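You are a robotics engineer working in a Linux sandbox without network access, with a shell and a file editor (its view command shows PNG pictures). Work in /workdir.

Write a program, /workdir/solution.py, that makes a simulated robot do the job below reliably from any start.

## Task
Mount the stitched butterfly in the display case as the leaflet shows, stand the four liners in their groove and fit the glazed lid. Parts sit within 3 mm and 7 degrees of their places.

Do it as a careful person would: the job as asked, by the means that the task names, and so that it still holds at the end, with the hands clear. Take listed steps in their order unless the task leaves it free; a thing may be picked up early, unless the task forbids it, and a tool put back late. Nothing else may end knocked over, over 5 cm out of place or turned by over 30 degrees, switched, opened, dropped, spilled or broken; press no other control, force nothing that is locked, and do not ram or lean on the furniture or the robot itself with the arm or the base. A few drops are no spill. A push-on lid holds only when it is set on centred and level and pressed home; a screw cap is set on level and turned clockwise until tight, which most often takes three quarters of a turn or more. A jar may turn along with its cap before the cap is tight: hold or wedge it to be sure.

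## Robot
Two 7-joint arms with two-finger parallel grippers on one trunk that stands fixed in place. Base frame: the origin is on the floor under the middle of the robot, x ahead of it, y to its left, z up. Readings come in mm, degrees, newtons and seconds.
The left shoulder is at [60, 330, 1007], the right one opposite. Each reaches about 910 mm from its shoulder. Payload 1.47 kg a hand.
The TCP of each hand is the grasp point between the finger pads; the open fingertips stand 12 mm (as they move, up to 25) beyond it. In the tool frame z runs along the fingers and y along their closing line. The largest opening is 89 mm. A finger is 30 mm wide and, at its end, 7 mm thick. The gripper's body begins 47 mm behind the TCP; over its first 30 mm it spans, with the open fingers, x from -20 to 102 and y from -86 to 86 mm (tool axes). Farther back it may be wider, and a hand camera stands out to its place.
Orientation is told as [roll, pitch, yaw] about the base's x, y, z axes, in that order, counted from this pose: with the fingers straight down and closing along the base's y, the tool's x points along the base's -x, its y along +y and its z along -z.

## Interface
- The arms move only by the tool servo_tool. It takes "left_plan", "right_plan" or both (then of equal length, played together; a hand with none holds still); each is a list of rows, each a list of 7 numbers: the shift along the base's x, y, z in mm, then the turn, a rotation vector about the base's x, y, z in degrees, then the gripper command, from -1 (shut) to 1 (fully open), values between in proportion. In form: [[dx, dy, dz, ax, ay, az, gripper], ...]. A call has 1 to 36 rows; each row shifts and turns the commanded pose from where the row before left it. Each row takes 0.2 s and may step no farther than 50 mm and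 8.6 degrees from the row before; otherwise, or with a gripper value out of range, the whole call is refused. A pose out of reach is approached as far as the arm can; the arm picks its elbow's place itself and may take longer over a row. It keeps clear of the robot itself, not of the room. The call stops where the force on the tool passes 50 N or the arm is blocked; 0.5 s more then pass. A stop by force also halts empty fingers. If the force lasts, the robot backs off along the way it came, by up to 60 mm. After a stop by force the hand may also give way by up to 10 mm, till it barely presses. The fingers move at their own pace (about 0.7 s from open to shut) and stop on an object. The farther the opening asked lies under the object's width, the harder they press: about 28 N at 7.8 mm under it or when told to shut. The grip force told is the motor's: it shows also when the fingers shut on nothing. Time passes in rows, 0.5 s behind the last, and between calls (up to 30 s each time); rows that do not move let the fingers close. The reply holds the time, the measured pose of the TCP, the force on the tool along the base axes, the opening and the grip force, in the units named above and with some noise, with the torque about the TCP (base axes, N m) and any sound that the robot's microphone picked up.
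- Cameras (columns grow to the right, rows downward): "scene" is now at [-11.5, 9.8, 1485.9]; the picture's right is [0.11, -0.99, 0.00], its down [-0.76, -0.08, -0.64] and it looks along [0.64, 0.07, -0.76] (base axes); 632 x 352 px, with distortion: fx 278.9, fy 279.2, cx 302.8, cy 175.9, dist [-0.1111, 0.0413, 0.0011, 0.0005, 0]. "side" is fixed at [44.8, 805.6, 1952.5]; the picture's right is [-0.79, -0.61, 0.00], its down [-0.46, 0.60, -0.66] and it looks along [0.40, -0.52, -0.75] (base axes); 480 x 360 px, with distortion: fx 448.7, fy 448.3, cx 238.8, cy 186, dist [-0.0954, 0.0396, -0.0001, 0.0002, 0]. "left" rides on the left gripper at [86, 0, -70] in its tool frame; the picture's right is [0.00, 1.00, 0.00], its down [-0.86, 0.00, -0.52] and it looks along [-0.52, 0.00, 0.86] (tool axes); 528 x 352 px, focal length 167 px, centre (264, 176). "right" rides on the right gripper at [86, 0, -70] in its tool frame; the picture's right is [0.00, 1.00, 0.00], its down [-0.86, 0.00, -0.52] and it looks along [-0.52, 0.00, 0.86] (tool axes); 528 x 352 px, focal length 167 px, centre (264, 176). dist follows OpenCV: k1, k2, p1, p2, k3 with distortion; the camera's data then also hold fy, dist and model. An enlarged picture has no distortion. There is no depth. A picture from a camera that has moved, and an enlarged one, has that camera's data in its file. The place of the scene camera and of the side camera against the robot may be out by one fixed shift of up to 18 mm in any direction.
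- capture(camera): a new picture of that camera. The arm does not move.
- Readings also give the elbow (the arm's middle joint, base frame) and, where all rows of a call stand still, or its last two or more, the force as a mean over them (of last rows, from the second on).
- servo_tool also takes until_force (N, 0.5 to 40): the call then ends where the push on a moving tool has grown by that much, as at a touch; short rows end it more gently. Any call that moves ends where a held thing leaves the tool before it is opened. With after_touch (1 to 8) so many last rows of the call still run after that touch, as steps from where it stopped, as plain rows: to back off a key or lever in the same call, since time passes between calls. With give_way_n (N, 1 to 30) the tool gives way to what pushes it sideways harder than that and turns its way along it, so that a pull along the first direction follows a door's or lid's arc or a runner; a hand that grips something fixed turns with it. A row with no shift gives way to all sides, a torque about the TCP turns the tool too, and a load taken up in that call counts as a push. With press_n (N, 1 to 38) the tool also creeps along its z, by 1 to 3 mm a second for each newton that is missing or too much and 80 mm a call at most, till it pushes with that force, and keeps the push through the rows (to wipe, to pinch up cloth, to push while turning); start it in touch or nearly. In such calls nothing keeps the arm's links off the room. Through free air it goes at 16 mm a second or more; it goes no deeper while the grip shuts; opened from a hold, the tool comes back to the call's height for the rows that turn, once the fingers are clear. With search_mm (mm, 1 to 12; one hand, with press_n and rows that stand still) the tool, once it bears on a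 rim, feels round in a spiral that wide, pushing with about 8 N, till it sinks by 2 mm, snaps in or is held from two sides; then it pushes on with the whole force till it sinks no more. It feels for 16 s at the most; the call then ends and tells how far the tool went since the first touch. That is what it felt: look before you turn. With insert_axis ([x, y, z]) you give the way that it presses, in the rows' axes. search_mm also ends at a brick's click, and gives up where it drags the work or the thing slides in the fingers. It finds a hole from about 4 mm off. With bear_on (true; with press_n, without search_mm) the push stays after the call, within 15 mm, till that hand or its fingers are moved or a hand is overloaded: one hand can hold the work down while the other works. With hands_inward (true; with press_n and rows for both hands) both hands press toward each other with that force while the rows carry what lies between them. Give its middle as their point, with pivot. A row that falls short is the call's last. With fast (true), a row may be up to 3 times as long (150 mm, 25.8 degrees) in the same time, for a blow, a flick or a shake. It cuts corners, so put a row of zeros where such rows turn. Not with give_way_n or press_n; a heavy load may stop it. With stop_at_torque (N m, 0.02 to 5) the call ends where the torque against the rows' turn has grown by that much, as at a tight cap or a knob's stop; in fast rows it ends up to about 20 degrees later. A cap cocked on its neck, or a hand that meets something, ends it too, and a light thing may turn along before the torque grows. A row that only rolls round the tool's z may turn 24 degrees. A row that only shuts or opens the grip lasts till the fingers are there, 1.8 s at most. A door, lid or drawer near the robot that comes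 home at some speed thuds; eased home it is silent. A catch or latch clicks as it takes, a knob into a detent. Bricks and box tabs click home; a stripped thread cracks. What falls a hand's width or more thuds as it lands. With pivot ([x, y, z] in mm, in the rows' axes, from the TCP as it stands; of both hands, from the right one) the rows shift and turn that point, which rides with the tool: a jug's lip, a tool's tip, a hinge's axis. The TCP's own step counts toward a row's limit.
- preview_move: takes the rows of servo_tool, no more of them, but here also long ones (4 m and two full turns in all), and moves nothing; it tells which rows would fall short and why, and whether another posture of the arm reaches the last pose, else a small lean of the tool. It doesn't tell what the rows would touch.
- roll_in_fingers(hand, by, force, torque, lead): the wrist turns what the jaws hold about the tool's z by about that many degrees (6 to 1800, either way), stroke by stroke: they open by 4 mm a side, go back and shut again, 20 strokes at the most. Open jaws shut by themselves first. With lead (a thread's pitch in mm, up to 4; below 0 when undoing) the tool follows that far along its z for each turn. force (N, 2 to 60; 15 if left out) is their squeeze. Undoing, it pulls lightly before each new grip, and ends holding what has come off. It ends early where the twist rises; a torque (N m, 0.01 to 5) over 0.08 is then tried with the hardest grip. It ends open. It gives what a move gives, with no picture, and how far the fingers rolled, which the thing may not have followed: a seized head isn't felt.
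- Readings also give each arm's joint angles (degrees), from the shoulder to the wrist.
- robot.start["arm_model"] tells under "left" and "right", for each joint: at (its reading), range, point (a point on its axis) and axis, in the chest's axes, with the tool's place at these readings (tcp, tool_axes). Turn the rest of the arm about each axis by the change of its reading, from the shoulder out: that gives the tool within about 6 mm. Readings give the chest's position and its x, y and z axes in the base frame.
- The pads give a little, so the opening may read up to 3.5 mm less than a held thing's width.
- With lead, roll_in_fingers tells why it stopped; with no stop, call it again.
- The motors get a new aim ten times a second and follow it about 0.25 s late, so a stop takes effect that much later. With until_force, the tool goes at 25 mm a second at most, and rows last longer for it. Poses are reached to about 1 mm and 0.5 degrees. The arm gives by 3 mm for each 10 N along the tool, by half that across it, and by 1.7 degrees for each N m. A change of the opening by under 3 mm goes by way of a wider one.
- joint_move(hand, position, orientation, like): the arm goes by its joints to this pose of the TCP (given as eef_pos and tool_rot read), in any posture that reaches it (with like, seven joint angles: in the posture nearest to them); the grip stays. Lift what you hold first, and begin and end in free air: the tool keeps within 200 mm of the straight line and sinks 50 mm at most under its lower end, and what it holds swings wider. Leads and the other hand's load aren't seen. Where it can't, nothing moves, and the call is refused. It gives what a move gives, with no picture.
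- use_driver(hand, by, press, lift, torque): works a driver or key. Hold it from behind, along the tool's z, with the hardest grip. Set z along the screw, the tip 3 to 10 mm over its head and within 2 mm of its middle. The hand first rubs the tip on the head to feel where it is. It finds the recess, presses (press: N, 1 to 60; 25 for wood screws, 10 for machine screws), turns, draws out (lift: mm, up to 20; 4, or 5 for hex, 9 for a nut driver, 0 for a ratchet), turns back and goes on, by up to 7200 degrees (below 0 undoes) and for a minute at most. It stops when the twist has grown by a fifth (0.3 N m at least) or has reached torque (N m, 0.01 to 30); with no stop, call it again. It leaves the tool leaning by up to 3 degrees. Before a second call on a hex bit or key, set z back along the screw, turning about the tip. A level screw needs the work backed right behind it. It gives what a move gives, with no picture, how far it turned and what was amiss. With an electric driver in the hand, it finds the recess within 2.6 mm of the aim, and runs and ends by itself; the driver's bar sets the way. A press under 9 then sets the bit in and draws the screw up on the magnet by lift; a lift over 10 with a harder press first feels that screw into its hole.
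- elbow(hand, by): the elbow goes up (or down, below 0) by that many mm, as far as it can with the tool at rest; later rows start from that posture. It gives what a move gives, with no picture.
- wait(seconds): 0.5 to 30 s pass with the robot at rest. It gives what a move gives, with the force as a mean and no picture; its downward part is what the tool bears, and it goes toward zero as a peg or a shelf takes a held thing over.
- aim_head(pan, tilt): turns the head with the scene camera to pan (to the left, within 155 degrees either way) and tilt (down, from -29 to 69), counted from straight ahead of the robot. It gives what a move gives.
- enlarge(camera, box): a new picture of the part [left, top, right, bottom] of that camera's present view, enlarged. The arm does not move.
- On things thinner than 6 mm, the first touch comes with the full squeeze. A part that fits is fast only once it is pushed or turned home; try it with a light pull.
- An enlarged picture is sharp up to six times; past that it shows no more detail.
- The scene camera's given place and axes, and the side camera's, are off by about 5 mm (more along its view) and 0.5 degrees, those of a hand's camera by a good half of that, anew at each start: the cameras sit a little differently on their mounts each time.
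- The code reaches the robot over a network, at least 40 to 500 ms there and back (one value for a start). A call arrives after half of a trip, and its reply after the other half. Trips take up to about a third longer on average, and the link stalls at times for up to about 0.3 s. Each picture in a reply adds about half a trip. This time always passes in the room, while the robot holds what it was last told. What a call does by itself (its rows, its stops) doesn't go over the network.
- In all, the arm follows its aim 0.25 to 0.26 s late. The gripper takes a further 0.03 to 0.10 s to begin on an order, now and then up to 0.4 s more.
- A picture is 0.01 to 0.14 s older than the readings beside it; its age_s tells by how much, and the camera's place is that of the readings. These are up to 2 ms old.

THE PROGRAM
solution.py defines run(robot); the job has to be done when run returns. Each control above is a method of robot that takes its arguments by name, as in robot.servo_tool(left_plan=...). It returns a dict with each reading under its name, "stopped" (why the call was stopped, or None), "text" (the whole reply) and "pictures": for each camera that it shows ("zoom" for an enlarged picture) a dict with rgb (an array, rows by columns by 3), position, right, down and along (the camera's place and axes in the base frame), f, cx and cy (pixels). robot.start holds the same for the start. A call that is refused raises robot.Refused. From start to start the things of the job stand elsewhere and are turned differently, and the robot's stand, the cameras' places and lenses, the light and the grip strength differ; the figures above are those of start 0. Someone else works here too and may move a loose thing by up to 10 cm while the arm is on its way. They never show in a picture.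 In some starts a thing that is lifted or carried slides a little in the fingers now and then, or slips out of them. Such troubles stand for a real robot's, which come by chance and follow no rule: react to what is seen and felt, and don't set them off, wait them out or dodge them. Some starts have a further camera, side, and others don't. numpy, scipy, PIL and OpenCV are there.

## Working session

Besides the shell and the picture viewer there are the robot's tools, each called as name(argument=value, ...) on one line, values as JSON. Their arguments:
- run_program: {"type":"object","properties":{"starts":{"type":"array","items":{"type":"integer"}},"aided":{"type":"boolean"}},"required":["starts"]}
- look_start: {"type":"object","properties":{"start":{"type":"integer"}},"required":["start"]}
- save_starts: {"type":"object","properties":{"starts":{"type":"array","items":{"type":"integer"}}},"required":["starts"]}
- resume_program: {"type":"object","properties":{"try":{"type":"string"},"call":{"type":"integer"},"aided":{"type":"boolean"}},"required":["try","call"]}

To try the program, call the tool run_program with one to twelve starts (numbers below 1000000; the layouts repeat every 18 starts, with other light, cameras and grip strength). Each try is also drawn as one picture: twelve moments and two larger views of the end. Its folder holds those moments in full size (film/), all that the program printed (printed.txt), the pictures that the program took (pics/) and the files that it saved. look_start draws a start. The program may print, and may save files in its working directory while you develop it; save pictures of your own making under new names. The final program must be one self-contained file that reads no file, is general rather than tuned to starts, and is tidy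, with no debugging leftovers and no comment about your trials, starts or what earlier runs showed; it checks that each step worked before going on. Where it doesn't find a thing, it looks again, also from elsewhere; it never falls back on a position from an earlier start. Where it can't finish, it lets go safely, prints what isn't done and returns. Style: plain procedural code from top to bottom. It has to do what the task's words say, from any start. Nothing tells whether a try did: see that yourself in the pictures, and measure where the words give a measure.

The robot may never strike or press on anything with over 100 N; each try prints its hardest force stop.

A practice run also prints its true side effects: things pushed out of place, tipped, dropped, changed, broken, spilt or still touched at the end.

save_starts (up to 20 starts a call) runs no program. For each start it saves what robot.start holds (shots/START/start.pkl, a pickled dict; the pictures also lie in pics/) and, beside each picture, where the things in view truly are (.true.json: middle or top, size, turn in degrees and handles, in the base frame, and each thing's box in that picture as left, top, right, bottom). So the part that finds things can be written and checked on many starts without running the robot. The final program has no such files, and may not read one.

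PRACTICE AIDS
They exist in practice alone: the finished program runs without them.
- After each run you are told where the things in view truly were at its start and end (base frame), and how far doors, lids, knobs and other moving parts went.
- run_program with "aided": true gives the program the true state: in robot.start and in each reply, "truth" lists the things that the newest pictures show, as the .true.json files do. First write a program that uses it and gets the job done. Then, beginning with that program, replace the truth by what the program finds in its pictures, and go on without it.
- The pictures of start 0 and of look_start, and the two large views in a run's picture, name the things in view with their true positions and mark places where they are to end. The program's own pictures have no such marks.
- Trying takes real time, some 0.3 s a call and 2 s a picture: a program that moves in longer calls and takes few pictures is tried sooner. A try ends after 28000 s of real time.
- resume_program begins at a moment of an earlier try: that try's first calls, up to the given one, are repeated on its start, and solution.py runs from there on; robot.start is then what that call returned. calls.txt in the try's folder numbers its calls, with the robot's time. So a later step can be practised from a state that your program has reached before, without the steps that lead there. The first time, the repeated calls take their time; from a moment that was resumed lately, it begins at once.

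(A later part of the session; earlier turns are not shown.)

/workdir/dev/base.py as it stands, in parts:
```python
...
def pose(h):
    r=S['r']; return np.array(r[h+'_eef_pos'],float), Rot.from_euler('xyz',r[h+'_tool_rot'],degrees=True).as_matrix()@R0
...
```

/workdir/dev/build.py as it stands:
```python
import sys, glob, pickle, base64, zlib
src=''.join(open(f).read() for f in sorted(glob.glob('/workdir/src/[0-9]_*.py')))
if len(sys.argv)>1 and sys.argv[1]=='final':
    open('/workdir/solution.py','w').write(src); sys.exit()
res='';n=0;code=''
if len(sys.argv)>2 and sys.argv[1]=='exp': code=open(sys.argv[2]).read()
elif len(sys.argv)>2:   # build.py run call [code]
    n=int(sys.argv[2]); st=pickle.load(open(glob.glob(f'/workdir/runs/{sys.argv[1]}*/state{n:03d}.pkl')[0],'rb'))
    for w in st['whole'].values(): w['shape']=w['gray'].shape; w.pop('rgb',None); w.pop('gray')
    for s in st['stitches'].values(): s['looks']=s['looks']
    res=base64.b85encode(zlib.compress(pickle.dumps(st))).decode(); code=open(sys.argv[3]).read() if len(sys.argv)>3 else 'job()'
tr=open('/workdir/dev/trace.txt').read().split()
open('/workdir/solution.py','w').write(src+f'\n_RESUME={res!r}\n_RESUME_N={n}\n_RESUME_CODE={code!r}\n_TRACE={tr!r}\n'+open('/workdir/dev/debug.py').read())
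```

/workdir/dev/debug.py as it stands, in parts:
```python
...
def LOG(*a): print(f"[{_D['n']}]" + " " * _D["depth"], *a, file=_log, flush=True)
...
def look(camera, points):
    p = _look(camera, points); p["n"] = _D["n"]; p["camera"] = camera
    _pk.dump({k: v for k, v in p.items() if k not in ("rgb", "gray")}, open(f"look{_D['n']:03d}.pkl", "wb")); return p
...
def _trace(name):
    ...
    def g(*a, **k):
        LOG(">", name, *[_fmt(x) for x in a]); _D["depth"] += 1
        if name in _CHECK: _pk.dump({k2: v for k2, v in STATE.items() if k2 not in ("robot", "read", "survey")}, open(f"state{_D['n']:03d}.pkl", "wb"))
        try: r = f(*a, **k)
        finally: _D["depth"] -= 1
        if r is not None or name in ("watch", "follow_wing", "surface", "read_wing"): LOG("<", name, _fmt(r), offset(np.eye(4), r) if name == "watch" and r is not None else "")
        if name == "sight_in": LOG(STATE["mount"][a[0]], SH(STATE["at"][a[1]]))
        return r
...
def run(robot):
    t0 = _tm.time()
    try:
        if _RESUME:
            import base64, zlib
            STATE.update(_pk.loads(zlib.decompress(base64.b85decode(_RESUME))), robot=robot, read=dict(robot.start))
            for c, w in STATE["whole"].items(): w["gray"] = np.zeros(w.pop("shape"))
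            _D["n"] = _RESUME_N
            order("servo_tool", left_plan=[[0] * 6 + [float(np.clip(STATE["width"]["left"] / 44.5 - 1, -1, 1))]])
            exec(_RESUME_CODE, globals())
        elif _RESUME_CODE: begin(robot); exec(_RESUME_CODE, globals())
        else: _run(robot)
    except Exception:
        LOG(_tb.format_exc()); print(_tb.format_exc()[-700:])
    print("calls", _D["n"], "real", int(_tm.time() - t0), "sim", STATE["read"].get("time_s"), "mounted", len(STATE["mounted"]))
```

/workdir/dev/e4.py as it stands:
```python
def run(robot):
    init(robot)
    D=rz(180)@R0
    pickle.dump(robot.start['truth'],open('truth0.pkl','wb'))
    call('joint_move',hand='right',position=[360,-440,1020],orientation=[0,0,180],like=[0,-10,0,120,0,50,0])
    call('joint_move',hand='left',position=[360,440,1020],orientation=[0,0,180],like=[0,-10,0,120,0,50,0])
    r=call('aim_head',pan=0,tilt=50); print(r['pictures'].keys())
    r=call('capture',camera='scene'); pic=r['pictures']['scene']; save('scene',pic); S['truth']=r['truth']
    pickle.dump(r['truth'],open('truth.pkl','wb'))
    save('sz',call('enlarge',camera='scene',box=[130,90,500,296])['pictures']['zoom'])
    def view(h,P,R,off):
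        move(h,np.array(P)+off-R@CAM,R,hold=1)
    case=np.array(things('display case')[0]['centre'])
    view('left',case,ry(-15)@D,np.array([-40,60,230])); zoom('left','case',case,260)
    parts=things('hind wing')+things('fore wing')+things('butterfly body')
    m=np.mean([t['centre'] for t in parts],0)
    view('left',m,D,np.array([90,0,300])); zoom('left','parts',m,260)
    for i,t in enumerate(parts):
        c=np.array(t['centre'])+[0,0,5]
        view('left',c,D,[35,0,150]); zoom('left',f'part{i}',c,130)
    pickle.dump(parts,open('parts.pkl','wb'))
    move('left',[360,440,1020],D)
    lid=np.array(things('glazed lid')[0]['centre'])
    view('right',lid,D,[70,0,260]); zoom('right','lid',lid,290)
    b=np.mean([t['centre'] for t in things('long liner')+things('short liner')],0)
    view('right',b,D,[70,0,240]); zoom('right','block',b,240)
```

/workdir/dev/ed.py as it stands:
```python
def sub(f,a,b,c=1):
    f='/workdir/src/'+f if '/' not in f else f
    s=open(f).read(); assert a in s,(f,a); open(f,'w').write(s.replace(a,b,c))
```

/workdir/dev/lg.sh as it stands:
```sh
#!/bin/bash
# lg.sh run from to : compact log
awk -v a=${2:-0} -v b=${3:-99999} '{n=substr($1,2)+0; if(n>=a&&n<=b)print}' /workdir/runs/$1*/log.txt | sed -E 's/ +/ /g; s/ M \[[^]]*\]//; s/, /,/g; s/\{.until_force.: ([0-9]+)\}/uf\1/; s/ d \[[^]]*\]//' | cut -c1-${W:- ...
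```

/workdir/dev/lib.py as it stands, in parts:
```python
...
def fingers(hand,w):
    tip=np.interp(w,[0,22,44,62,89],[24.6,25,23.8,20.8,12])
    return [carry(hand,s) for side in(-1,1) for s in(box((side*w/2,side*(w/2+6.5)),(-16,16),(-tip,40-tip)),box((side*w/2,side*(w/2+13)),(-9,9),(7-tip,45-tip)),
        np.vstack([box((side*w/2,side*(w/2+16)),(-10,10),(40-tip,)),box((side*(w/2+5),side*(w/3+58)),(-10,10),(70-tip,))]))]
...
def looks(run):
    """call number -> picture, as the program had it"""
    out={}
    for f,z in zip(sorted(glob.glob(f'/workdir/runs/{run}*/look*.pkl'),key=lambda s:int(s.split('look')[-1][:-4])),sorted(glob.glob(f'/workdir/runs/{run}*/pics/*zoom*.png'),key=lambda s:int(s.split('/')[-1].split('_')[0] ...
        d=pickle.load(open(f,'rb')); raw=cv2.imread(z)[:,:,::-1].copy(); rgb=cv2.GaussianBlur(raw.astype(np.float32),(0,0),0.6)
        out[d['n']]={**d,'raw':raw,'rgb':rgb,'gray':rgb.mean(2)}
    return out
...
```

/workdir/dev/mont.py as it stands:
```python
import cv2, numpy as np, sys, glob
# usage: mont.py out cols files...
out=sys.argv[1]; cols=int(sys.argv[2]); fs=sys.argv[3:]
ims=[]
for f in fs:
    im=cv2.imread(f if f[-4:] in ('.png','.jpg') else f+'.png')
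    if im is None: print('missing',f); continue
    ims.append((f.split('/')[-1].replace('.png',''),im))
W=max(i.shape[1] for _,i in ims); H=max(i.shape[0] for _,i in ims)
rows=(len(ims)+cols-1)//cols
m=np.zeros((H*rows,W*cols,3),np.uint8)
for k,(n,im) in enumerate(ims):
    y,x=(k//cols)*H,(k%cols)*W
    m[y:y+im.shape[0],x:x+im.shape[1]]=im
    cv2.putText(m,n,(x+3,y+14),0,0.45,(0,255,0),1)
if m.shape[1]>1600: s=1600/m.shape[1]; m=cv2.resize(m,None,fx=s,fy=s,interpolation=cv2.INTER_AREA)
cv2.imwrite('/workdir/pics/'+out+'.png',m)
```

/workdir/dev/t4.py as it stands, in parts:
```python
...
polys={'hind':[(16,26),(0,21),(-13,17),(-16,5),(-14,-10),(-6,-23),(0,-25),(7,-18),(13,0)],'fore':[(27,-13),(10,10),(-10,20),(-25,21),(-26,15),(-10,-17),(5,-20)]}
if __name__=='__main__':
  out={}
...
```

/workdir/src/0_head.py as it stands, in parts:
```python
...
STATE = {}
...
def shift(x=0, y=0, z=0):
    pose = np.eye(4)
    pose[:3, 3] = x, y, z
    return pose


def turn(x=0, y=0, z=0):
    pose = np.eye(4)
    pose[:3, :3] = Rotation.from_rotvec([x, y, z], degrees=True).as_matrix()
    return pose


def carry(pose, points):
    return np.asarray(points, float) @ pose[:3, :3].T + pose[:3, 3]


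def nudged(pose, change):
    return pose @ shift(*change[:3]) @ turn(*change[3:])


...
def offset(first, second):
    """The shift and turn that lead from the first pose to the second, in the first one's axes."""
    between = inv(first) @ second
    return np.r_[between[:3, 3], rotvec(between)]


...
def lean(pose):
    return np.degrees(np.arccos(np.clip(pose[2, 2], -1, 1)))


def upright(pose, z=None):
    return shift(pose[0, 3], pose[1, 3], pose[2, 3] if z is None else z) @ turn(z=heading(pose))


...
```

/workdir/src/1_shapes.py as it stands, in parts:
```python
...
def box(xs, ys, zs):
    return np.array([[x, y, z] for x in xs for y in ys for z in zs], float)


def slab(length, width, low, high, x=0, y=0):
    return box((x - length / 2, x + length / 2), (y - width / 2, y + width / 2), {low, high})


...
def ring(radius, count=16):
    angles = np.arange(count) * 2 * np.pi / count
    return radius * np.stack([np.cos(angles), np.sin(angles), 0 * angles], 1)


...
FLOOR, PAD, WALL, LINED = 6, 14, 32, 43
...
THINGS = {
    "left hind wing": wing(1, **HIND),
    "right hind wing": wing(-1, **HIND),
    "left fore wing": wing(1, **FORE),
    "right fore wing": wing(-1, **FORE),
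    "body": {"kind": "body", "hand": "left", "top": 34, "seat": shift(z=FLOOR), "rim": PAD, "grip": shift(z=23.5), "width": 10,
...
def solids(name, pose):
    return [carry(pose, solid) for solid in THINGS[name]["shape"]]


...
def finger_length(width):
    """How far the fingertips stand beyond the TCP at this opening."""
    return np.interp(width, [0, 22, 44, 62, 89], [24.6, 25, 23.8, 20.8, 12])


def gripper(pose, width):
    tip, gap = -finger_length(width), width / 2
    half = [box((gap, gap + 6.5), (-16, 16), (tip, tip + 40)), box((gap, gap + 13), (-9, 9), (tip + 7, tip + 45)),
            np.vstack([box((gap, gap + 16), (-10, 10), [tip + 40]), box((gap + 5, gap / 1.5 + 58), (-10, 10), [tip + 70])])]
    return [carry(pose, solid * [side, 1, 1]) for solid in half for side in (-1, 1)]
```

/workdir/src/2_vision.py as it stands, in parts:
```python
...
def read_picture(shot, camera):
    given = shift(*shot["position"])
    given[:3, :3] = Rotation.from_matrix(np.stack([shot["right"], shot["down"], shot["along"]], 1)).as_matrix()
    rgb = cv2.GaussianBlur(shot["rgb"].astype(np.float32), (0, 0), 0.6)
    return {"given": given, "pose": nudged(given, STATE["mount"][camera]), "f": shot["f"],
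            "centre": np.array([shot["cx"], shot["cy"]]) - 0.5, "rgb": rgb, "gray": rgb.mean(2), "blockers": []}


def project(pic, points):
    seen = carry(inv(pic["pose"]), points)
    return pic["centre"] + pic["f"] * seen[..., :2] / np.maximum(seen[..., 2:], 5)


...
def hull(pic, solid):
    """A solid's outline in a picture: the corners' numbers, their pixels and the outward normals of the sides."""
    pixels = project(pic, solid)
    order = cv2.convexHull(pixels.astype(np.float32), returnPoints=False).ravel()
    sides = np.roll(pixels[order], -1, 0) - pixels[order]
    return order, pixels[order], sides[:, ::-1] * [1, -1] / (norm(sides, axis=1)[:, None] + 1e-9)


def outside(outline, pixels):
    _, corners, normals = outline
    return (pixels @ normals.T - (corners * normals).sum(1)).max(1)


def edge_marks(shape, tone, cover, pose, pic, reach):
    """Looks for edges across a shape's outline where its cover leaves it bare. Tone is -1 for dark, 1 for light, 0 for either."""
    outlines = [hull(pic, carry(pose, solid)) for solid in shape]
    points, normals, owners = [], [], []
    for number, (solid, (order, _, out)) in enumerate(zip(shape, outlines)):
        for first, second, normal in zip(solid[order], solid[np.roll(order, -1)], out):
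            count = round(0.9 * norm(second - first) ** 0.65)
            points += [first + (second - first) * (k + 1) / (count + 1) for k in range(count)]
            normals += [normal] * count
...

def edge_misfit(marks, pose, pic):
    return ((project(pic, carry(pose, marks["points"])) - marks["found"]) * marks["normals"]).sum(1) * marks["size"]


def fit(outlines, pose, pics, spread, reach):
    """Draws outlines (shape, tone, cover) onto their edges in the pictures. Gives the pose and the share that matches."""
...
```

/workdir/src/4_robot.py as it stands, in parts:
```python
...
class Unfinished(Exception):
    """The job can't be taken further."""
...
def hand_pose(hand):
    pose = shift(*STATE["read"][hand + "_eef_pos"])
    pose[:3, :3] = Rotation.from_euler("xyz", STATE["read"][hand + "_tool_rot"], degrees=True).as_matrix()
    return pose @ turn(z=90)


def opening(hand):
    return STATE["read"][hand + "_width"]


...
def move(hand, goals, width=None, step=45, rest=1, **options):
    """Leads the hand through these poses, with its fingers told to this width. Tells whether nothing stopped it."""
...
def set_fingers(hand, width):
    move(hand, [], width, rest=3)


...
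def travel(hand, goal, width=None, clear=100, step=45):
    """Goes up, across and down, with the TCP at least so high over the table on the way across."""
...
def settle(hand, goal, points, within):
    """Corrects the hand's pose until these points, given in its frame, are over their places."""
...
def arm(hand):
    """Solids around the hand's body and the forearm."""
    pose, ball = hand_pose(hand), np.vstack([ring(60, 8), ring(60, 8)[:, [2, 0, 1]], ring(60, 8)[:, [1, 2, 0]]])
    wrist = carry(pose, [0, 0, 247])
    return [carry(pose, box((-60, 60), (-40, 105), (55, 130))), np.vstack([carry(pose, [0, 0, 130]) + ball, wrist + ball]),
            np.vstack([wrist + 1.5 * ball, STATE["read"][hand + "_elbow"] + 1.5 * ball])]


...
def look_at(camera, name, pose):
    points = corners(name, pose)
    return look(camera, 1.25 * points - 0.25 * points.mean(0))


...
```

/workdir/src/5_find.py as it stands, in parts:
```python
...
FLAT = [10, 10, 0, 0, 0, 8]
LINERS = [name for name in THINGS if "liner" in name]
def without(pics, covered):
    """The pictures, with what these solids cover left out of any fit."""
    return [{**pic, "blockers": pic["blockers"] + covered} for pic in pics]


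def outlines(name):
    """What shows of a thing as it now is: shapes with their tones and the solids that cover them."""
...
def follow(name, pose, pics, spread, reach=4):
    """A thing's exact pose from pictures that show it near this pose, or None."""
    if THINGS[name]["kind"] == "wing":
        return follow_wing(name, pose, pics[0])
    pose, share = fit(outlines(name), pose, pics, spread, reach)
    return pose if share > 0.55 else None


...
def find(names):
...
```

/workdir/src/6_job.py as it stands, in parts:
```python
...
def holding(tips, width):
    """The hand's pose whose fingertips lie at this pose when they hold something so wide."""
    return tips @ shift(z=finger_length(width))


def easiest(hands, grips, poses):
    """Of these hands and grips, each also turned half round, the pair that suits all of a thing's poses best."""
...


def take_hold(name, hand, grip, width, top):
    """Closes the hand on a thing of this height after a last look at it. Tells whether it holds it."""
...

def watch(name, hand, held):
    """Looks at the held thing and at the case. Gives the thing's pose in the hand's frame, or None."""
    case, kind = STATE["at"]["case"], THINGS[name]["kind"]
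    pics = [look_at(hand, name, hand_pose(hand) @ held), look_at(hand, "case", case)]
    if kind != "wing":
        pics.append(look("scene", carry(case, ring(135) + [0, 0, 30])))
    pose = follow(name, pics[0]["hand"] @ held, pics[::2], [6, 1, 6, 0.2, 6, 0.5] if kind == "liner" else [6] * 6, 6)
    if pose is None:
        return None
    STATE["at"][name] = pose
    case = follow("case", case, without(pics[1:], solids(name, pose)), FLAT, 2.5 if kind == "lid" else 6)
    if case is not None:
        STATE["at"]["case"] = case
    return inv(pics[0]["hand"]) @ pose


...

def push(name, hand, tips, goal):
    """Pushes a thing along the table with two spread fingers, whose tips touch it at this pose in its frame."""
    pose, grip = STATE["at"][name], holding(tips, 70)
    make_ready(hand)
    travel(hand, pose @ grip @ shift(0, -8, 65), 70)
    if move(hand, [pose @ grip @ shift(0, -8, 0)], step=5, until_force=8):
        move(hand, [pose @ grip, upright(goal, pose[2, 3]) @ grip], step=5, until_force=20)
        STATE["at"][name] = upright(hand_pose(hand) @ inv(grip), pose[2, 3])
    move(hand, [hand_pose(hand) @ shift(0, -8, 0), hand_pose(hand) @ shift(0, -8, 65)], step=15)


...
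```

```bash
cd /workdir/runs; python3 ../dev/mont.py m 1 013_start1/ov194*body.jpg 013_start5/ov101*liner.jpg 013_start3/ov184*lid.jpg $(ls 013_start8/ov0[7-9]*body.jpg | sed -n 4p); W=150 ../dev/lg.sh 013_start8 76 113 | sed -E 's/ J \[[^]]*\]//' | grep -v "> watch\|fit case"; W=150 ../dev/lg.sh 013_start8 150 187 | sed -E 's/ J \[[^]]*\]//' | grep -v "> watch\|fit case"
```

```text
[76] . l 3 [0. 0. 0.] g1 (516.8,285.4,795.2|-89.8,0.2) F [-0.8,-0.4,-0.6] w 10.1 22.6
[76] < take_hold True 
[77] . l 5 [ 0. 0. 14.] g1 (516.7,283.7,810.3|-89.8,0.2) F [1.0,-0.8,0.6] w 10.1 22.3
[77] > insert body left (-1.4,1.3,-48.5|-0.3,0.2)
[78] . l 16 [ 75.6 -292. -2.5] g1 (593.6,-6.8,806.0|-86.2,0.1) F [-0.1,-0.4,-0.6] w 10.1 22.7
[79] T butterfly body[592,-6,774]y-86t2
[81] T butterfly body[593,-6,774]y-86t2
[81] fit body [79,81] (594.6,-5.3,757.3|-85.9,1.9) share 0.75
[81] < watch (-0.9,2.3,-48.7|0.3,1.8) [ -0.91 2.31 -48.74 0.33 1.75 0.26]
[82] . l 3 [-2.7 0.1 -2.5] g1 (590.6,-6.4,804.1|-86.8,2.1) F [-0.5,-0.2,0.0] w 10.1 23.0
[83] . l 5 [ 0. 0. -7.1] g1 uf20 (591.1,-6.5,801.2|-86.8,2.3) F [0.8,-0.1,4.1] w 10.1 22.9
[84] . l 1 [0. 0. 6.8] g1 (589.7,-6.4,804.0|-86.8,2.0) F [-0.1,-0.9,-0.8] w 10.1 23.1
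[85] . l 2 [ 1.2 -0.3 4. ] g1 (591.7,-6.1,808.6|-86.7,1.7) F [0.2,0.4,0.4] w 10.1 23.2
[86] T display case[593,-7,756]y-87t0 butterfly body[590,-7,776]y-87t1
[88] fit body [86,88] (587.9,-6.0,762.3|-84.9,9.7) share 0.69
[88] < watch (-1.3,-2.1,-45.9|1.9,9.8) [ -1.26 -2.08 -45.94 -8.84 4.13 1.9 ]
[89] . l 7 [-4.3 1. -3.6] g1 (587.5,-4.0,805.3|-88.3,9.8) F [-0.2,-0.5,-0.1] w 10.1 23.2
[90] T butterfly body[591,-6,773]y-88t9
[92] fit body [90,92] (597.9,-6.6,759.0|-88.0,11.3) share 0.86
[92] < watch (-0.2,4.3,-47.4|0.3,1.7) [ -0.16 4.31 -47.4 1.72 0.1 0.26]
[93] . l 7 [ 2.2 -3.1 1.5] g1 (589.1,-7.7,806.9|-86.4,1.6) F [0.1,-0.2,0.3] w 10.1 22.4
[94] T butterfly body[587,-8,775]y-86t2
[96] fit body [94,96] (586.0,-6.4,759.8|-85.1,7.1) share 0.63
[96] < watch (-0.9,-0.3,-47.4|1.3,5.6) [ -0.94 -0.34 -47.41 -4.87 2.84 1.34]
[97] . l 3 [-0.5 2. -0.4] g1 (588.3,-5.8,806.9|-88.0,5.3) F [0.2,-0.3,0.3] w 10.1 23.0
[98] T butterfly body[590,-7,775]y-88t5
[100] fit body [98,100] (592.3,-7.4,757.8|-87.6,4.6) share 0.92
[100] < watch (-0.4,1.4,-49.5|0.3,0.9) [ -0.39 1.35 -49.55 -0.41 0.76 0.27]
[101] . l 4 [ 2.5 -0.9 -2.6] g1 (590.0,-7.3,804.1|-86.4,1.1) F [-0.1,-0.1,0.5] w 10.1 22.6
[102] . l 3 [0.8 0.6 0.2] g1 (591.2,-7.7,804.4|-86.7,0.9) F [0.0,-0.9,0.0] w 10.1 22.6
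[103] . l 3 [-0.4 1. -0.1] g1 (591.1,-6.4,804.3|-86.7,0.9) F [0.7,0.1,0.4] w 10.1 23.2
[104] . l 5 [ 0. 0. -6.5] g1 uf20 (591.3,-5.9,797.7|-86.7,0.9) F [0.0,-0.8,0.5] w 10.1 23.3
[104] < insert True 
[105] . l 3 [0. 0. 0.] g15 (591.1,-5.9,797.3|-86.7,0.7) F [0.1,-0.5,1.1] w 15.1 0.1
[106] . l 5 [ 0. 0. 35.] g15 (592.1,-5.5,831.2|-86.8,0.8) F [0.2,-0.2,0.4] w 15.1 0.0
[106] > seat_error body left
[107] T display case[593,-6,756]y-87t0 butterfly body[590,-6,763]y-87t0
[108] fit body [107] (594.1,-5.4,747.6|-86.5,1.5) share 0.97
[108] < seat_error [-0.07 1.74 2.31 1.5 -0.06 -0.06] 
[108] > press_home body left
[109] . l 2 [ 0.3 -0.1 -15.3] g0 (591.3,-7.5,815.8|-86.7,0.2) F [-1.0,0.4,-0.9] w 0.0 17.9
[110] . l 11 [ 1.1 1.9 -17.9] g0 uf15 (593.4,-6.1,804.1|-86.7,0.2) F [-2.9,2.1,8.9] w 0.0 16.7
[111] . l 3 [ 0. 0. 35.] g0 (592.2,-5.7,833.9|-86.7,0.3) F [-0.3,0.0,0.5] w 0.0 17.9
[111] > seat_error body left
[113] fit body [112] (595.0,-5.1,747.6|-86.4,3.2) share 1.00
[113] < seat_error [-0.27 2.66 2.29 3.21 0.04 0.03] 
[113] < mount body 
[113] > mount [far liner]
[113] > find_large block right [ 505.39 -229.69 739.27]
[150] . r 5 [ 0. 0. 14.] g0 (522.9,-229.5,810.4|2.2,0.1) F [-0.3,0.2,0.1] w 6.2 22.4
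[150] > insert near liner right (0.7,0.2,-51.6|-89.8,0.0)
[151] . r 12 [ 3.2 218.7 18.5] g0 (524.4,-10.7,829.0|3.5,0.1) F [0.2,0.8,0.4] w 6.2 22.0
[152] T long liner[525,-11,792]y-86t0 short liner[451,-231,763]y-88t0
[154] fit nearliner [152,154] (525.1,-9.9,771.1|-86.2,0.3) share 0.86
[154] < watch (0.5,0.7,-57.6|-89.8,0.2) [ 0.5 0.69 -57.6 0.14 0.15 -89.77]
[155] . r 2 [2.7 0.8 5.9] g0 (527.6,-9.8,834.8|4.0,0.4) F [-0.3,-0.3,-0.1] w 6.2 22.6
[156] T long liner[528,-10,797]y-86t0
[158] fit nearliner [156,158] (527.3,-11.8,773.7|-85.5,4.3) share 0.60
[158] < watch (0.3,-1.2,-60.7|-89.6,4.0) [ 0.28 -1.17 -60.71 -3.25 -2.98 -89.54]
[159] . r 2 [-0.2 -2.7 3.1] g0 (527.6,-12.8,838.1|3.5,3.8) F [-0.2,-0.4,0.3] w 6.2 22.6
[160] T long liner[528,-10,801]y-86t4
[162] fit nearliner [160,162] (527.5,-10.6,777.1|-86.0,0.5) share 0.67
[162] < watch (0.4,-1.9,-60.7|-89.6,3.6) [ 0.4 -1.86 -60.71 -2.86 -2.77 -89.56]
[163] . r 3 [ 1.1 1.5 -4.6] g0 (529.0,-11.0,832.6|3.5,3.8) F [0.1,0.4,-0.9] w 6.2 22.2
[164] . r 3 [-0.3 -0.3 0.9] g0 (528.9,-12.2,833.7|3.5,3.8) F [0.7,-0.2,-0.6] w 6.2 22.5
[165] . r 3 [-0.2 0.9 -0.2] g0 (529.1,-10.7,833.7|3.5,3.3) F [0.2,-0.5,-1.0] w 6.2 22.6
[166] . r 7 [ 0. 0. -13.] g0 uf12 (529.1,-10.7,822.2|3.6,3.6) F [-0.7,-0.9,1.5] w 6.2 22.3
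[167] . r 7 [-2.6 -0.8 -5.2] g0 (528.0,-11.3,817.8|3.3,3.9) F [0.4,-1.0,4.7] w 6.2 21.8
[168] . r 11 [ 0. 0. -15.8] g0 uf20 (529.5,-10.5,811.6|3.5,3.9) F [-2.6,-4.8,19.4] w 6.6 22.1
[169] . r 2 [ 0. 0. 26.4] g0 (524.8,-10.7,826.0|3.8,3.4) F [-0.4,-0.9,-0.9] w 5.8 22.4
[170] . r 2 [ 2.4 -0.7 12. ] g0 (527.2,-10.6,838.1|3.2,3.6) F [-1.1,0.5,-0.9] w 5.8 22.0
[171] T display case[591,-4,756]y-86t0 butterfly body[588,-4,763]y-86t0 long liner[657,0,763]y-86t0 long liner[527,-7,803]y-87t9
[173] fit nearliner [171,173] (526.6,-3.8,783.5|-86.5,8.8) share 0.78
[173] < watch (0.5,3.6,-54.6|-89.7,5.1) [ 0.53 3.58 -54.59 4.02 3.96 -89.68]
[174] . r 5 [-3.2 3.7 -6.1] g0 (525.8,-7.9,832.6|4.0,5.1) F [-0.8,0.4,-0.3] w 5.8 22.3
[175] T long liner[526,-10,798]y-86t1
[177] fit nearliner [175,177] (525.8,-8.9,778.6|-85.6,0.5) share 0.77
[177] < watch (0.6,3.7,-53.7|-89.7,5.1) [ 0.63 3.75 -53.74 4.18 3.86 -89.62]
[178] . r 3 [-0.6 1. -6. ] g0 (526.2,-6.1,825.5|4.1,5.1) F [0.8,0.4,0.7] w 5.8 22.7
[179] . r 3 [-1. -0.8 1.1] g0 (524.3,-6.6,826.8|3.6,5.1) F [-0.9,0.7,0.3] w 5.8 22.1
[180] . r 3 [ 0.9 -0.3 -0.2] g0 (524.4,-6.7,827.7|3.6,5.1) F [0.6,0.3,0.3] w 5.8 22.6
[181] . r 3 [ 0.8 -0.2 -1.1] g0 (525.0,-6.9,826.5|4.1,5.1) F [0.1,0.1,-0.6] w 5.8 22.3
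[182] . r 3 [ 0.2 -0. 0.1] g0 (525.5,-7.8,826.7|3.6,5.1) F [-1.1,-0.3,-1.0] w 5.8 22.6
[183] . r 3 [-0.3 0.9 -0.1] g0 (525.3,-6.7,826.7|3.6,5.1) F [0.8,0.4,-0.7] w 5.8 22.7
[184] . r 7 [ 0. 0. -13.] g0 uf12 (526.0,-6.6,813.0|3.6,5.1) F [-0.3,0.1,-0.4] w 5.8 22.7
[185] . r 6 [-3. -0.5 -2.9] g0 (523.3,-7.6,810.5|4.0,5.1) F [-0.1,-0.2,0.4] w 5.8 22.0
[186] . r 11 [ 0. 0. -15.4] g0 uf20 (523.5,-6.9,798.3|4.0,5.5) F [-1.6,-1.3,5.7] w 5.8 22.3
[186] < insert True 
[187] . r 3 [0. 0. 0.] g11 (523.4,-6.8,798.3|4.0,5.5) F [-0.6,-0.7,0.4] w 10.7 0.0
```

View /workdir/pics/m.png

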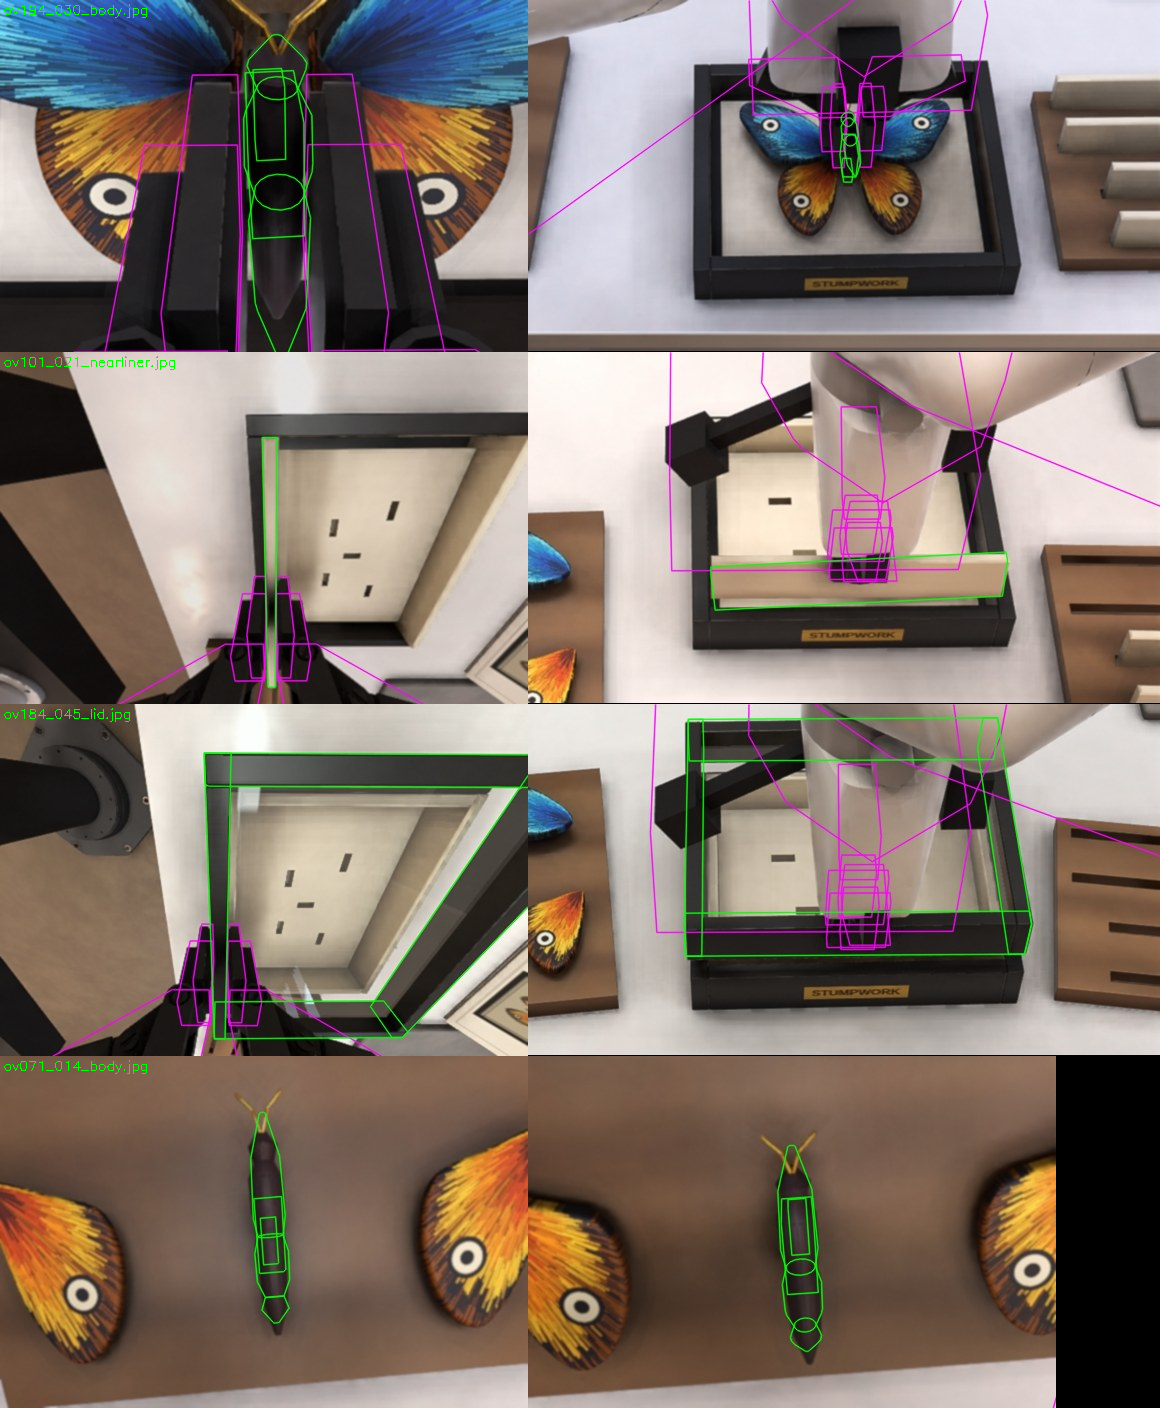

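```bash
cd /workdir/dev; python3 - <<'E'
from ed import sub
s=open('/workdir/src/2_vision.py').read()
a=s.index('def edge_marks('); b=s.index('def edge_misfit(')
s=s[:a]+'''def outline_points(shape, cover, pose, pic):
    """Points along a shape's outline where nothing covers it, their outward normals and the size of a pixel there."""
    hulls = [hull(pic, carry(pose, solid)) for solid in shape]
    points, normals, owners = [], [], []
    for number, (solid, (order, _, out)) in enumerate(zip(shape, hulls)):
        for first, second, normal in zip(solid[order], solid[np.roll(order, -1)], out):
            count = round(0.9 * norm(second - first) ** 0.65)
            points += [first + (second - first) * (k + 1) / (count + 1) for k in range(count)]
            normals += [normal] * count
            owners += [number] * count
    points, normals = np.array(points), np.array(normals)
    pixels = project(pic, carry(pose, points))
    size = carry(inv(pic["pose"]) @ pose, points)[:, 2] / pic["f"]
    seen = (size > 0) & (pixels > 4).all(1) & (pixels < np.array(pic["gray"].shape[::-1]) - 5).all(1)
    for number, outline in enumerate(hulls):
        seen &= (outside(outline, pixels + 2 * normals) > 0) | (np.array(owners) == number)
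    for solid in pic["blockers"] + [carry(pose, solid) for solid in cover]:
        seen &= outside(hull(pic, solid), pixels) * size > 1
    return points[seen], normals[seen], size[seen]


def contrast(pic, pixels, outward, tone):
    """The step in brightness across these pixels. Tone is -1 for a dark thing, 1 for a light one, 0 for either."""
    inner, outer = [map_coordinates(pic["gray"], (pixels + side * outward).T[::-1], order=1, mode="nearest").T for side in (-1, 1)]
    return np.maximum(tone * (inner - outer), 0) if tone else np.abs(inner - outer)


def edge_marks(shape, tone, cover, pose, pic, reach):
    """Looks for edges across a shape's outline, so far to either side."""
    points, normals, size = outline_points(shape, cover, pose, pic)
    pixels = project(pic, carry(pose, points))
    steps = np.linspace(-1, 1, 41) * np.maximum(reach / size, 2.5)[:, None]
    rise = contrast(pic, pixels[:, None] + normals[:, None] * steps[..., None], 0.8 * normals[:, None], tone)
    best = (rise * (1 - 0.4 * np.linspace(-1, 1, 41) ** 2)).argmax(1)
    peak, place = [values[np.arange(len(points)), best][:, None] for values in (rise, steps)]
    weight = np.maximum(rise - 0.6 * peak, 0) * (np.abs(steps - place) < 2.5) + 1e-9
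    found = pixels + normals * ((weight * steps).sum(1) / weight.sum(1))[:, None]
    sharp = (peak[:, 0] > 5) & (best > 0) & (best < 40)
    return {"points": points[sharp], "normals": normals[sharp], "found": found[sharp], "size": size[sharp],
            "sought": len(points)}


def edge_strength(outlines, pose, pics, poses):
    """How clearly the pictures show an outline in each of these poses, which lie near the one pose."""
    strengths = []
    for shape, tone, cover in outlines:
        for pic in pics:
            points, normals, size = outline_points(shape, cover, pose, pic)
            pixels = project(pic, points @ poses[:, :3, :3].transpose(0, 2, 1) + poses[:, None, :3, 3])
            strengths.append(np.tanh(contrast(pic, pixels, normals * np.maximum(0.6 / size, 1)[:, None], tone) / 10))
    return np.hstack(strengths).mean(1)


'''+s[b:]
open('/workdir/src/2_vision.py','w').write(s)
sub('4_robot.py','''    return [carry(pose, box((-60, 60), (-40, 105), (55, 130))), np.vstack([carry(pose, [0, 0, 130]) + ball, wrist + ball]),
            np.vstack''','''    return [carry(pose, slab(40, 40, 55, 90, y=90)), carry(pose, np.vstack([ring(40) + [0, 0, 50], ring(55) + [0, 0, 250]])),
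            np.vstack''')
E
cat > t32.py <<'E'
from lib import *
import re,time,json
def watches(run):
    """(name, hand, prior held, call numbers, truth) of each watch"""
    L=looks(run); out=[]
    txt=open(glob.glob(f'/workdir/runs/{run}*/log.txt')[0]).read().split('\n'); truth={}
    for i,l in enumerate(txt):
        m=re.match(r'\[(\d+)\]\s+> insert (.*) (left|right) \((.*),(.*),(.*)\|(.*),(.*)\)',l)
        if m: held=shift(*map(float,m.group(4,5,6)))@turn(z=float(m[7]))
        m=re.match(r'\[(\d+)\]\s+> watch (.*) (left|right) \(',l)
        if m and 'wing' not in m[2]:
            n=int(m[1]); key={'body':'butterfly body','lid':'glazed lid'}.get(m[2],'long liner' if m[2][:3] in('far','nea') else 'short liner')
            T=[t for k in txt[i:i+3] if ' T ' in k for t in re.findall(key+r'\[[^]]*\]y\S+',k)]
            T=sorted(T,key=lambda t:-int(t.split(',')[2].split(']')[0]))[:1]
            sc=L[n+3]; hp=L[n+1]['hand']
            sc['blockers']=gripper(hp,THINGS[m[2]]['width'])+[carry(hp, slab(40, 40, 55, 90, y=90)), carry(hp, np.vstack([ring(40) + [0, 0, 50], ring(55) + [0, 0, 250]]))]
            out.append((m[2],held,[L[n+1],L[n+2],sc],T))
    return out
G=np.array([[0,y,z,a,0,0] for y in range(-7,8) for z in range(-10,4) for a in np.arange(-9,9.1,.75)])
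SL=np.array([shift(z=-22)@nudged(np.eye(4),g)@shift(z=22) for g in G])
if __name__=='__main__':
  STATE.update(mounted=[],at={})
  for run in sys.argv[1:]:
    for name,held,pics,T in watches(run):
        t=time.time(); hp=pics[0]['hand']; poses=hp@SL@held
        st=edge_strength(outlines(name),hp@held,pics[::2],poses); k=(st-0.004*norm(G,axis=1)).argmax(); k0=norm(G,axis=1).argmin()
        p,sh=fit(outlines(name),poses[k],pics[::2],[1,1,1,.2,1,.5] if 'liner' in name else [1]*6,1.5)
        mid=carry(p,[0,-2.5*(name=='body'),THINGS[name]['top']/2])
        print(run,pics[0]['n'],name,G[k][1:4],f'{st[k0]:.2f}->{st[k]:.2f} sh {sh:.2f}',mid.round(1),f'{lean(p):.1f}',T and T[0].split(' ')[-1],f'{time.time()-t:.1f}s')
E
python3 t32.py 013_start1 013_start3 013_start5 013_start8
```

```text
013_start1 192 body [ 2.  -8.  -1.5] 0.12->0.25 sh 0.23 [552.3 -70.7 768.3] 1.2 777]y-89t1 0.4s
013_start3 72 far liner [ 2.  -1.  -1.5] 0.64->0.93 sh 0.91 [643.8 -47.6 794.9] 0.7 796]y-89t1 0.4s
013_start3 102 near liner [-1.   -2.   -0.75] 0.76->0.81 sh 0.89 [513.  -54.4 795.3] 1.2 797]y-89t1 0.4s
013_start3 128 left liner [ 6. -1. -9.] 0.55->0.69 sh 0.70 [581.3  29.9 805.6] 9.6 807]y0t1 0.3s
013_start3 155 right liner [-1.  -1.  -1.5] 0.86->0.95 sh 0.93 [ 578.3 -135.3  805.3] 1.9 807]y0t1 0.2s
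013_start3 182 lid [ 0.   -2.   -0.75] 0.46->0.61 sh 0.61 [578.1 -51.2 802.5] 0.3 804]y-89t0 1.2s
013_start5 73 far liner [0. 1. 0.] 0.94->0.97 sh 0.82 [ 602.5 -100.8  796.1] 0.9 796]y-90t1 0.5s
013_start5 99 near liner [-1. -6.  0.] 0.79->0.89 sh 0.73 [ 468.6 -102.7  788.1] 0.8 797]y-90t0 0.5s
013_start5 103 near liner [ 0.    1.   -0.75] 0.79->0.88 sh 0.84 [ 470.  -103.1  800.5] 3.4 802]y-90t4 0.5s
013_start8 79 body [5. 2. 9.] 0.25->0.37 sh 0.35 [597.7  -5.4 778.3] 7.6 774]y-86t2 0.5s
013_start8 86 body [ 0.  -8.   1.5] 0.26->0.37 sh 0.36 [589.   -6.9 769.5] 1.1 776]y-87t1 0.5s
013_start8 90 body [  1.   -10.    -6.75] 0.19->0.49 sh 0.37 [592.5  -5.8 766. ] 2.9 773]y-88t9 0.4s
013_start8 94 body [ 6.   -3.    0.75] 0.28->0.40 sh 0.27 [591.3  -6.3 773.8] 2.7 775]y-86t2 0.4s
013_start8 98 body [ 1.  -7.  -1.5] 0.24->0.40 sh 0.34 [590.2  -7.2 768.8] 3.2 775]y-88t5 0.4s
013_start8 125 far liner [ 2.    1.   -0.75] 0.64->0.89 sh 0.85 [659.2   0.2 796.9] 0.5 798]y-87t0 0.5s
013_start8 152 near liner [ 0.   -6.   -0.75] 0.68->0.92 sh 0.83 [525.1 -10.  789.5] 0.3 792]y-86t0 0.4s
013_start8 156 near liner [ 0.   -6.   -0.75] 0.63->0.93 sh 0.83 [527.5  -9.9 795.9] 0.6 797]y-86t0 0.4s
013_start8 160 near liner [ 0.   -6.   -0.75] 0.62->0.92 sh 0.80 [527.2  -9.8 799.7] 3.5 801]y-86t4 0.4s
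013_start8 171 near liner [ 0.   -3.    5.25] 0.57->0.87 sh 0.81 [526.7  -6.7 801.6] 9.2 803]y-87t9 0.5s
013_start8 175 near liner [ 0. -3.  6.] 0.60->0.89 sh 0.78 [525.6  -9.1 796.6] 0.8 798]y-86t1 0.4s
013_start8 205 left liner [ 5. -6. -9.] 0.66->0.85 sh 0.85 [586.6  77.  803.6] 7.0 808]y4t1 0.2s
013_start8 236 right liner [-1.   -1.   -0.75] 0.85->0.89 sh 0.81 [594.  -85.  804.1] 1.8 806]y4t1 0.2s
013_start8 265 lid [ 1. -1.  0.] 0.62->0.77 sh 0.71 [584.8  -5.3 802.3] 0.1 803]y-85t0 1.2s
```

```bash
cd /workdir/dev; python3 - <<'E'
from ed import sub
s=open('/workdir/src/2_vision.py').read()
a=s.index('def edge_strength('); b=s.index('def edge_misfit(')
open('/workdir/dev/edge_strength.txt','w').write(s[a:b])
open('/workdir/src/2_vision.py','w').write(s[:a]+s[b:])
s=open('/workdir/src/6_job.py').read()
a=s.index('def watch('); b=s.index('def push(')
s=s[:a]+'''def grasps(name, hand):
    return opening(hand) > 0.6 * THINGS[name]["width"]


def watch(name, hand, pose, spread):
    """Looks at a thing at the case, and at the case, and notes where they are. Tells whether both were seen."""
    case = STATE["at"]["case"]
    head = [look("scene", carry(case, ring(135) + [0, 0, 30]))] if name == "lid" else []
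    if spread:
        pose = follow(name, pose, [look_at(hand, name, pose)] + head, spread, 10)
    if pose is None:
        return False
    STATE["at"][name] = pose
    case = follow("case", case, without([look_at(hand, "case", case)] + head, solids(name, pose)), FLAT, 6)
    if case is None:
        return False
    STATE["at"]["case"] = case
    return True


def hover(name, hand, held, spot):
    """Brings the held thing over a spot in the case. Gives its pose in the hand's frame, or None if it or the case is lost."""
    for _ in range(4):
        travel(hand, shift(z=8) @ STATE["at"]["case"] @ spot @ inv(held), clear=56 - held[2, 3], step=30)
        spread = [6] * 6 if THINGS[name]["kind"] in ("wing", "lid") else None
        if not grasps(name, hand) or not watch(name, hand, hand_pose(hand) @ held, spread):
            return None
        held = inv(hand_pose(hand)) @ STATE["at"][name]
        if np.abs(offset(shift(z=8) @ STATE["at"]["case"] @ spot, STATE["at"][name])).max() < 3.5:
            return held
    return None


def gauge(name, hand, held, spot):
    """Stands the held thing on a level spot in the case, which shows how it sits in the fingers."""
    held = hover(name, hand, held, spot)
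    if held is None:
        return None
    settle(hand, shift(z=8) @ STATE["at"]["case"] @ spot @ inv(held), [held[:3, 3]], 1)
    if rise(hand, -16, 2, until_force=10) or not grasps(name, hand):
        return None
    pose = upright(hand_pose(hand) @ held, STATE["table"] + spot[2, 3])
    if not watch(name, hand, pose, [6, 1, 0, 0, 0, 0.5] if name in LINERS else None):
        return None
    held = inv(hand_pose(hand)) @ STATE["at"][name]
    rise(hand, THINGS[name]["rim"] - spot[2, 3] + 3)
    return held


def insert(name, hand, held):
    """Lowers the held thing into its seat. Tells whether it went in."""
    thing = THINGS[name]
    seat, short = thing["seat"], 3 if name == "body" else 0
    inward = -np.sign(np.r_[seat[:2, 3], 0]) * (name in LINERS)
    entry = shift(*1.5 * inward) @ upright(seat, thing["rim"])
    for attempt in range(4):
        if name in LINERS:
            held = gauge(name, hand, held, shift(*-8.25 * inward) @ upright(seat, WALL))
        elif name == "body":
            held = gauge(name, hand, held, shift(0, -13, PAD))
        else:
            held = hover(name, hand, held, entry)
        if held is None:
            return False
        case = STATE["at"]["case"]
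        settle(hand, shift(z=2) @ case @ entry @ inv(held), carry(held, thing["foot"]), 0.4 if thing["hand"] == "left" else 0.6)
        if name not in LINERS or (rise(hand, PAD + 4 - thing["rim"], 2, until_force=5) and move(
                hand, [case @ shift(*-0.7 * inward) @ upright(seat, PAD + 3) @ inv(held)], step=1)):
            floor = (case @ seat @ inv(held))[2, 3]
            rise(hand, floor + (short or -4) - hand_pose(hand)[2, 3], 1.5, until_force=20)
            if hand_pose(hand)[2, 3] > floor + short + 2.5 and attempt and name not in LINERS:
                move(hand, [], rest=5, press_n=12, search_mm=2 + attempt)
            if hand_pose(hand)[2, 3] < floor + short + 2.5:
                return True
        rise(hand, (case @ entry @ inv(held))[2, 3] + 8 - hand_pose(hand)[2, 3])
    return False


def press_home(name, hand):
    """Presses on a thing's top with shut fingers."""
    thing = THINGS[name]
    for x, y in ((0, 75.5), (-90.5, 0), (90.5, 0), (0, -75.5)) if name == "lid" else ((0, 0),):
        top = upright(hand_pose(hand))
        top[:3, 3] = carry(STATE["at"]["case"] @ thing["seat"], [x, y, thing["top"] + finger_length(0)])
        travel(hand, shift(z=10) @ top, 0, clear=top[2, 3] + 10 - STATE["table"])
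        move(hand, [shift(z=-6) @ top], step=2, until_force=15)
    rise(hand, 35)


def is_seated(name, hand):
    """Looks whether a thing that was let go sits in its place."""
    thing = THINGS[name]
    spread = {"liner": [3, 2, 0, 0, 0, 2], "body": [3, 3, 3, 0, 3, 3]}.get(thing["kind"], [3] * 6)
    if not watch(name, hand, STATE["at"]["case"] @ thing["seat"], spread):
        return False
    error = offset(STATE["at"]["case"] @ thing["seat"], STATE["at"][name])
    return norm(error[:3]) < 2.5 + (name == "body") and norm(error[3:]) < 5


def mount(names):
    """Puts one of these things into its place in the case."""
    for _ in range(5):
        name = find(names)
        thing = THINGS[name]
        hand, grip = easiest([thing["hand"]], [holding(thing["grip"], thing["width"])],
                             [STATE["at"][name], STATE["at"]["case"] @ thing["seat"]])
        if not take_hold(name, hand, grip, thing["width"], thing["top"]):
            continue
        held = shift(z=(inv(hand_pose(hand)) @ STATE["at"][name] @ grip)[2, 3]) @ inv(grip)
        if name == "body":
            held[1, 3] = (inv(hand_pose(hand)) @ STATE["at"][name])[1, 3]
        rise(hand, 14, 3)
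        went = insert(name, hand, held)
        set_fingers(hand, thing["width"] + 5)
        rise(hand, 35, 7)
        if went:
            if name in ("body", "lid") or not is_seated(name, hand):
                press_home(name, hand)
                is_seated(name, hand)
            STATE["mounted"].append(name)
            return name
        raise Unfinished("the " + name + " doesn't go in")
    raise Unfinished("the " + names[0] + " doesn't go in")


'''+s[b:]
open('/workdir/src/6_job.py','w').write(s)
sub('/workdir/dev/debug.py','''offset(np.eye(4), r) if name == "watch" and r is not None else ""''','''offset(np.eye(4), r) if name in ("hover", "gauge") and r is not None else offset(STATE["at"]["case"] @ THINGS[a[0]]["seat"], STATE["at"][a[0]]) if name == "is_seated" else ""''')
sub('/workdir/dev/debug.py','name in ("watch", "follow_wing"','name in ("hover", "gauge", "follow_wing"')
sub('/workdir/dev/debug.py','''        LOG(_tb.format_exc()); print(_tb.format_exc()[-700:])''','''        LOG(_tb.format_exc()); print(_tb.format_exc()[-300:])''')
E
echo "make_room find_large slide take_hold calibrate calibrate_head mount find_part identify_body hover gauge insert press_home is_seated put_back push" > trace.txt
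python3 build.py
```

```text
(no output)
```

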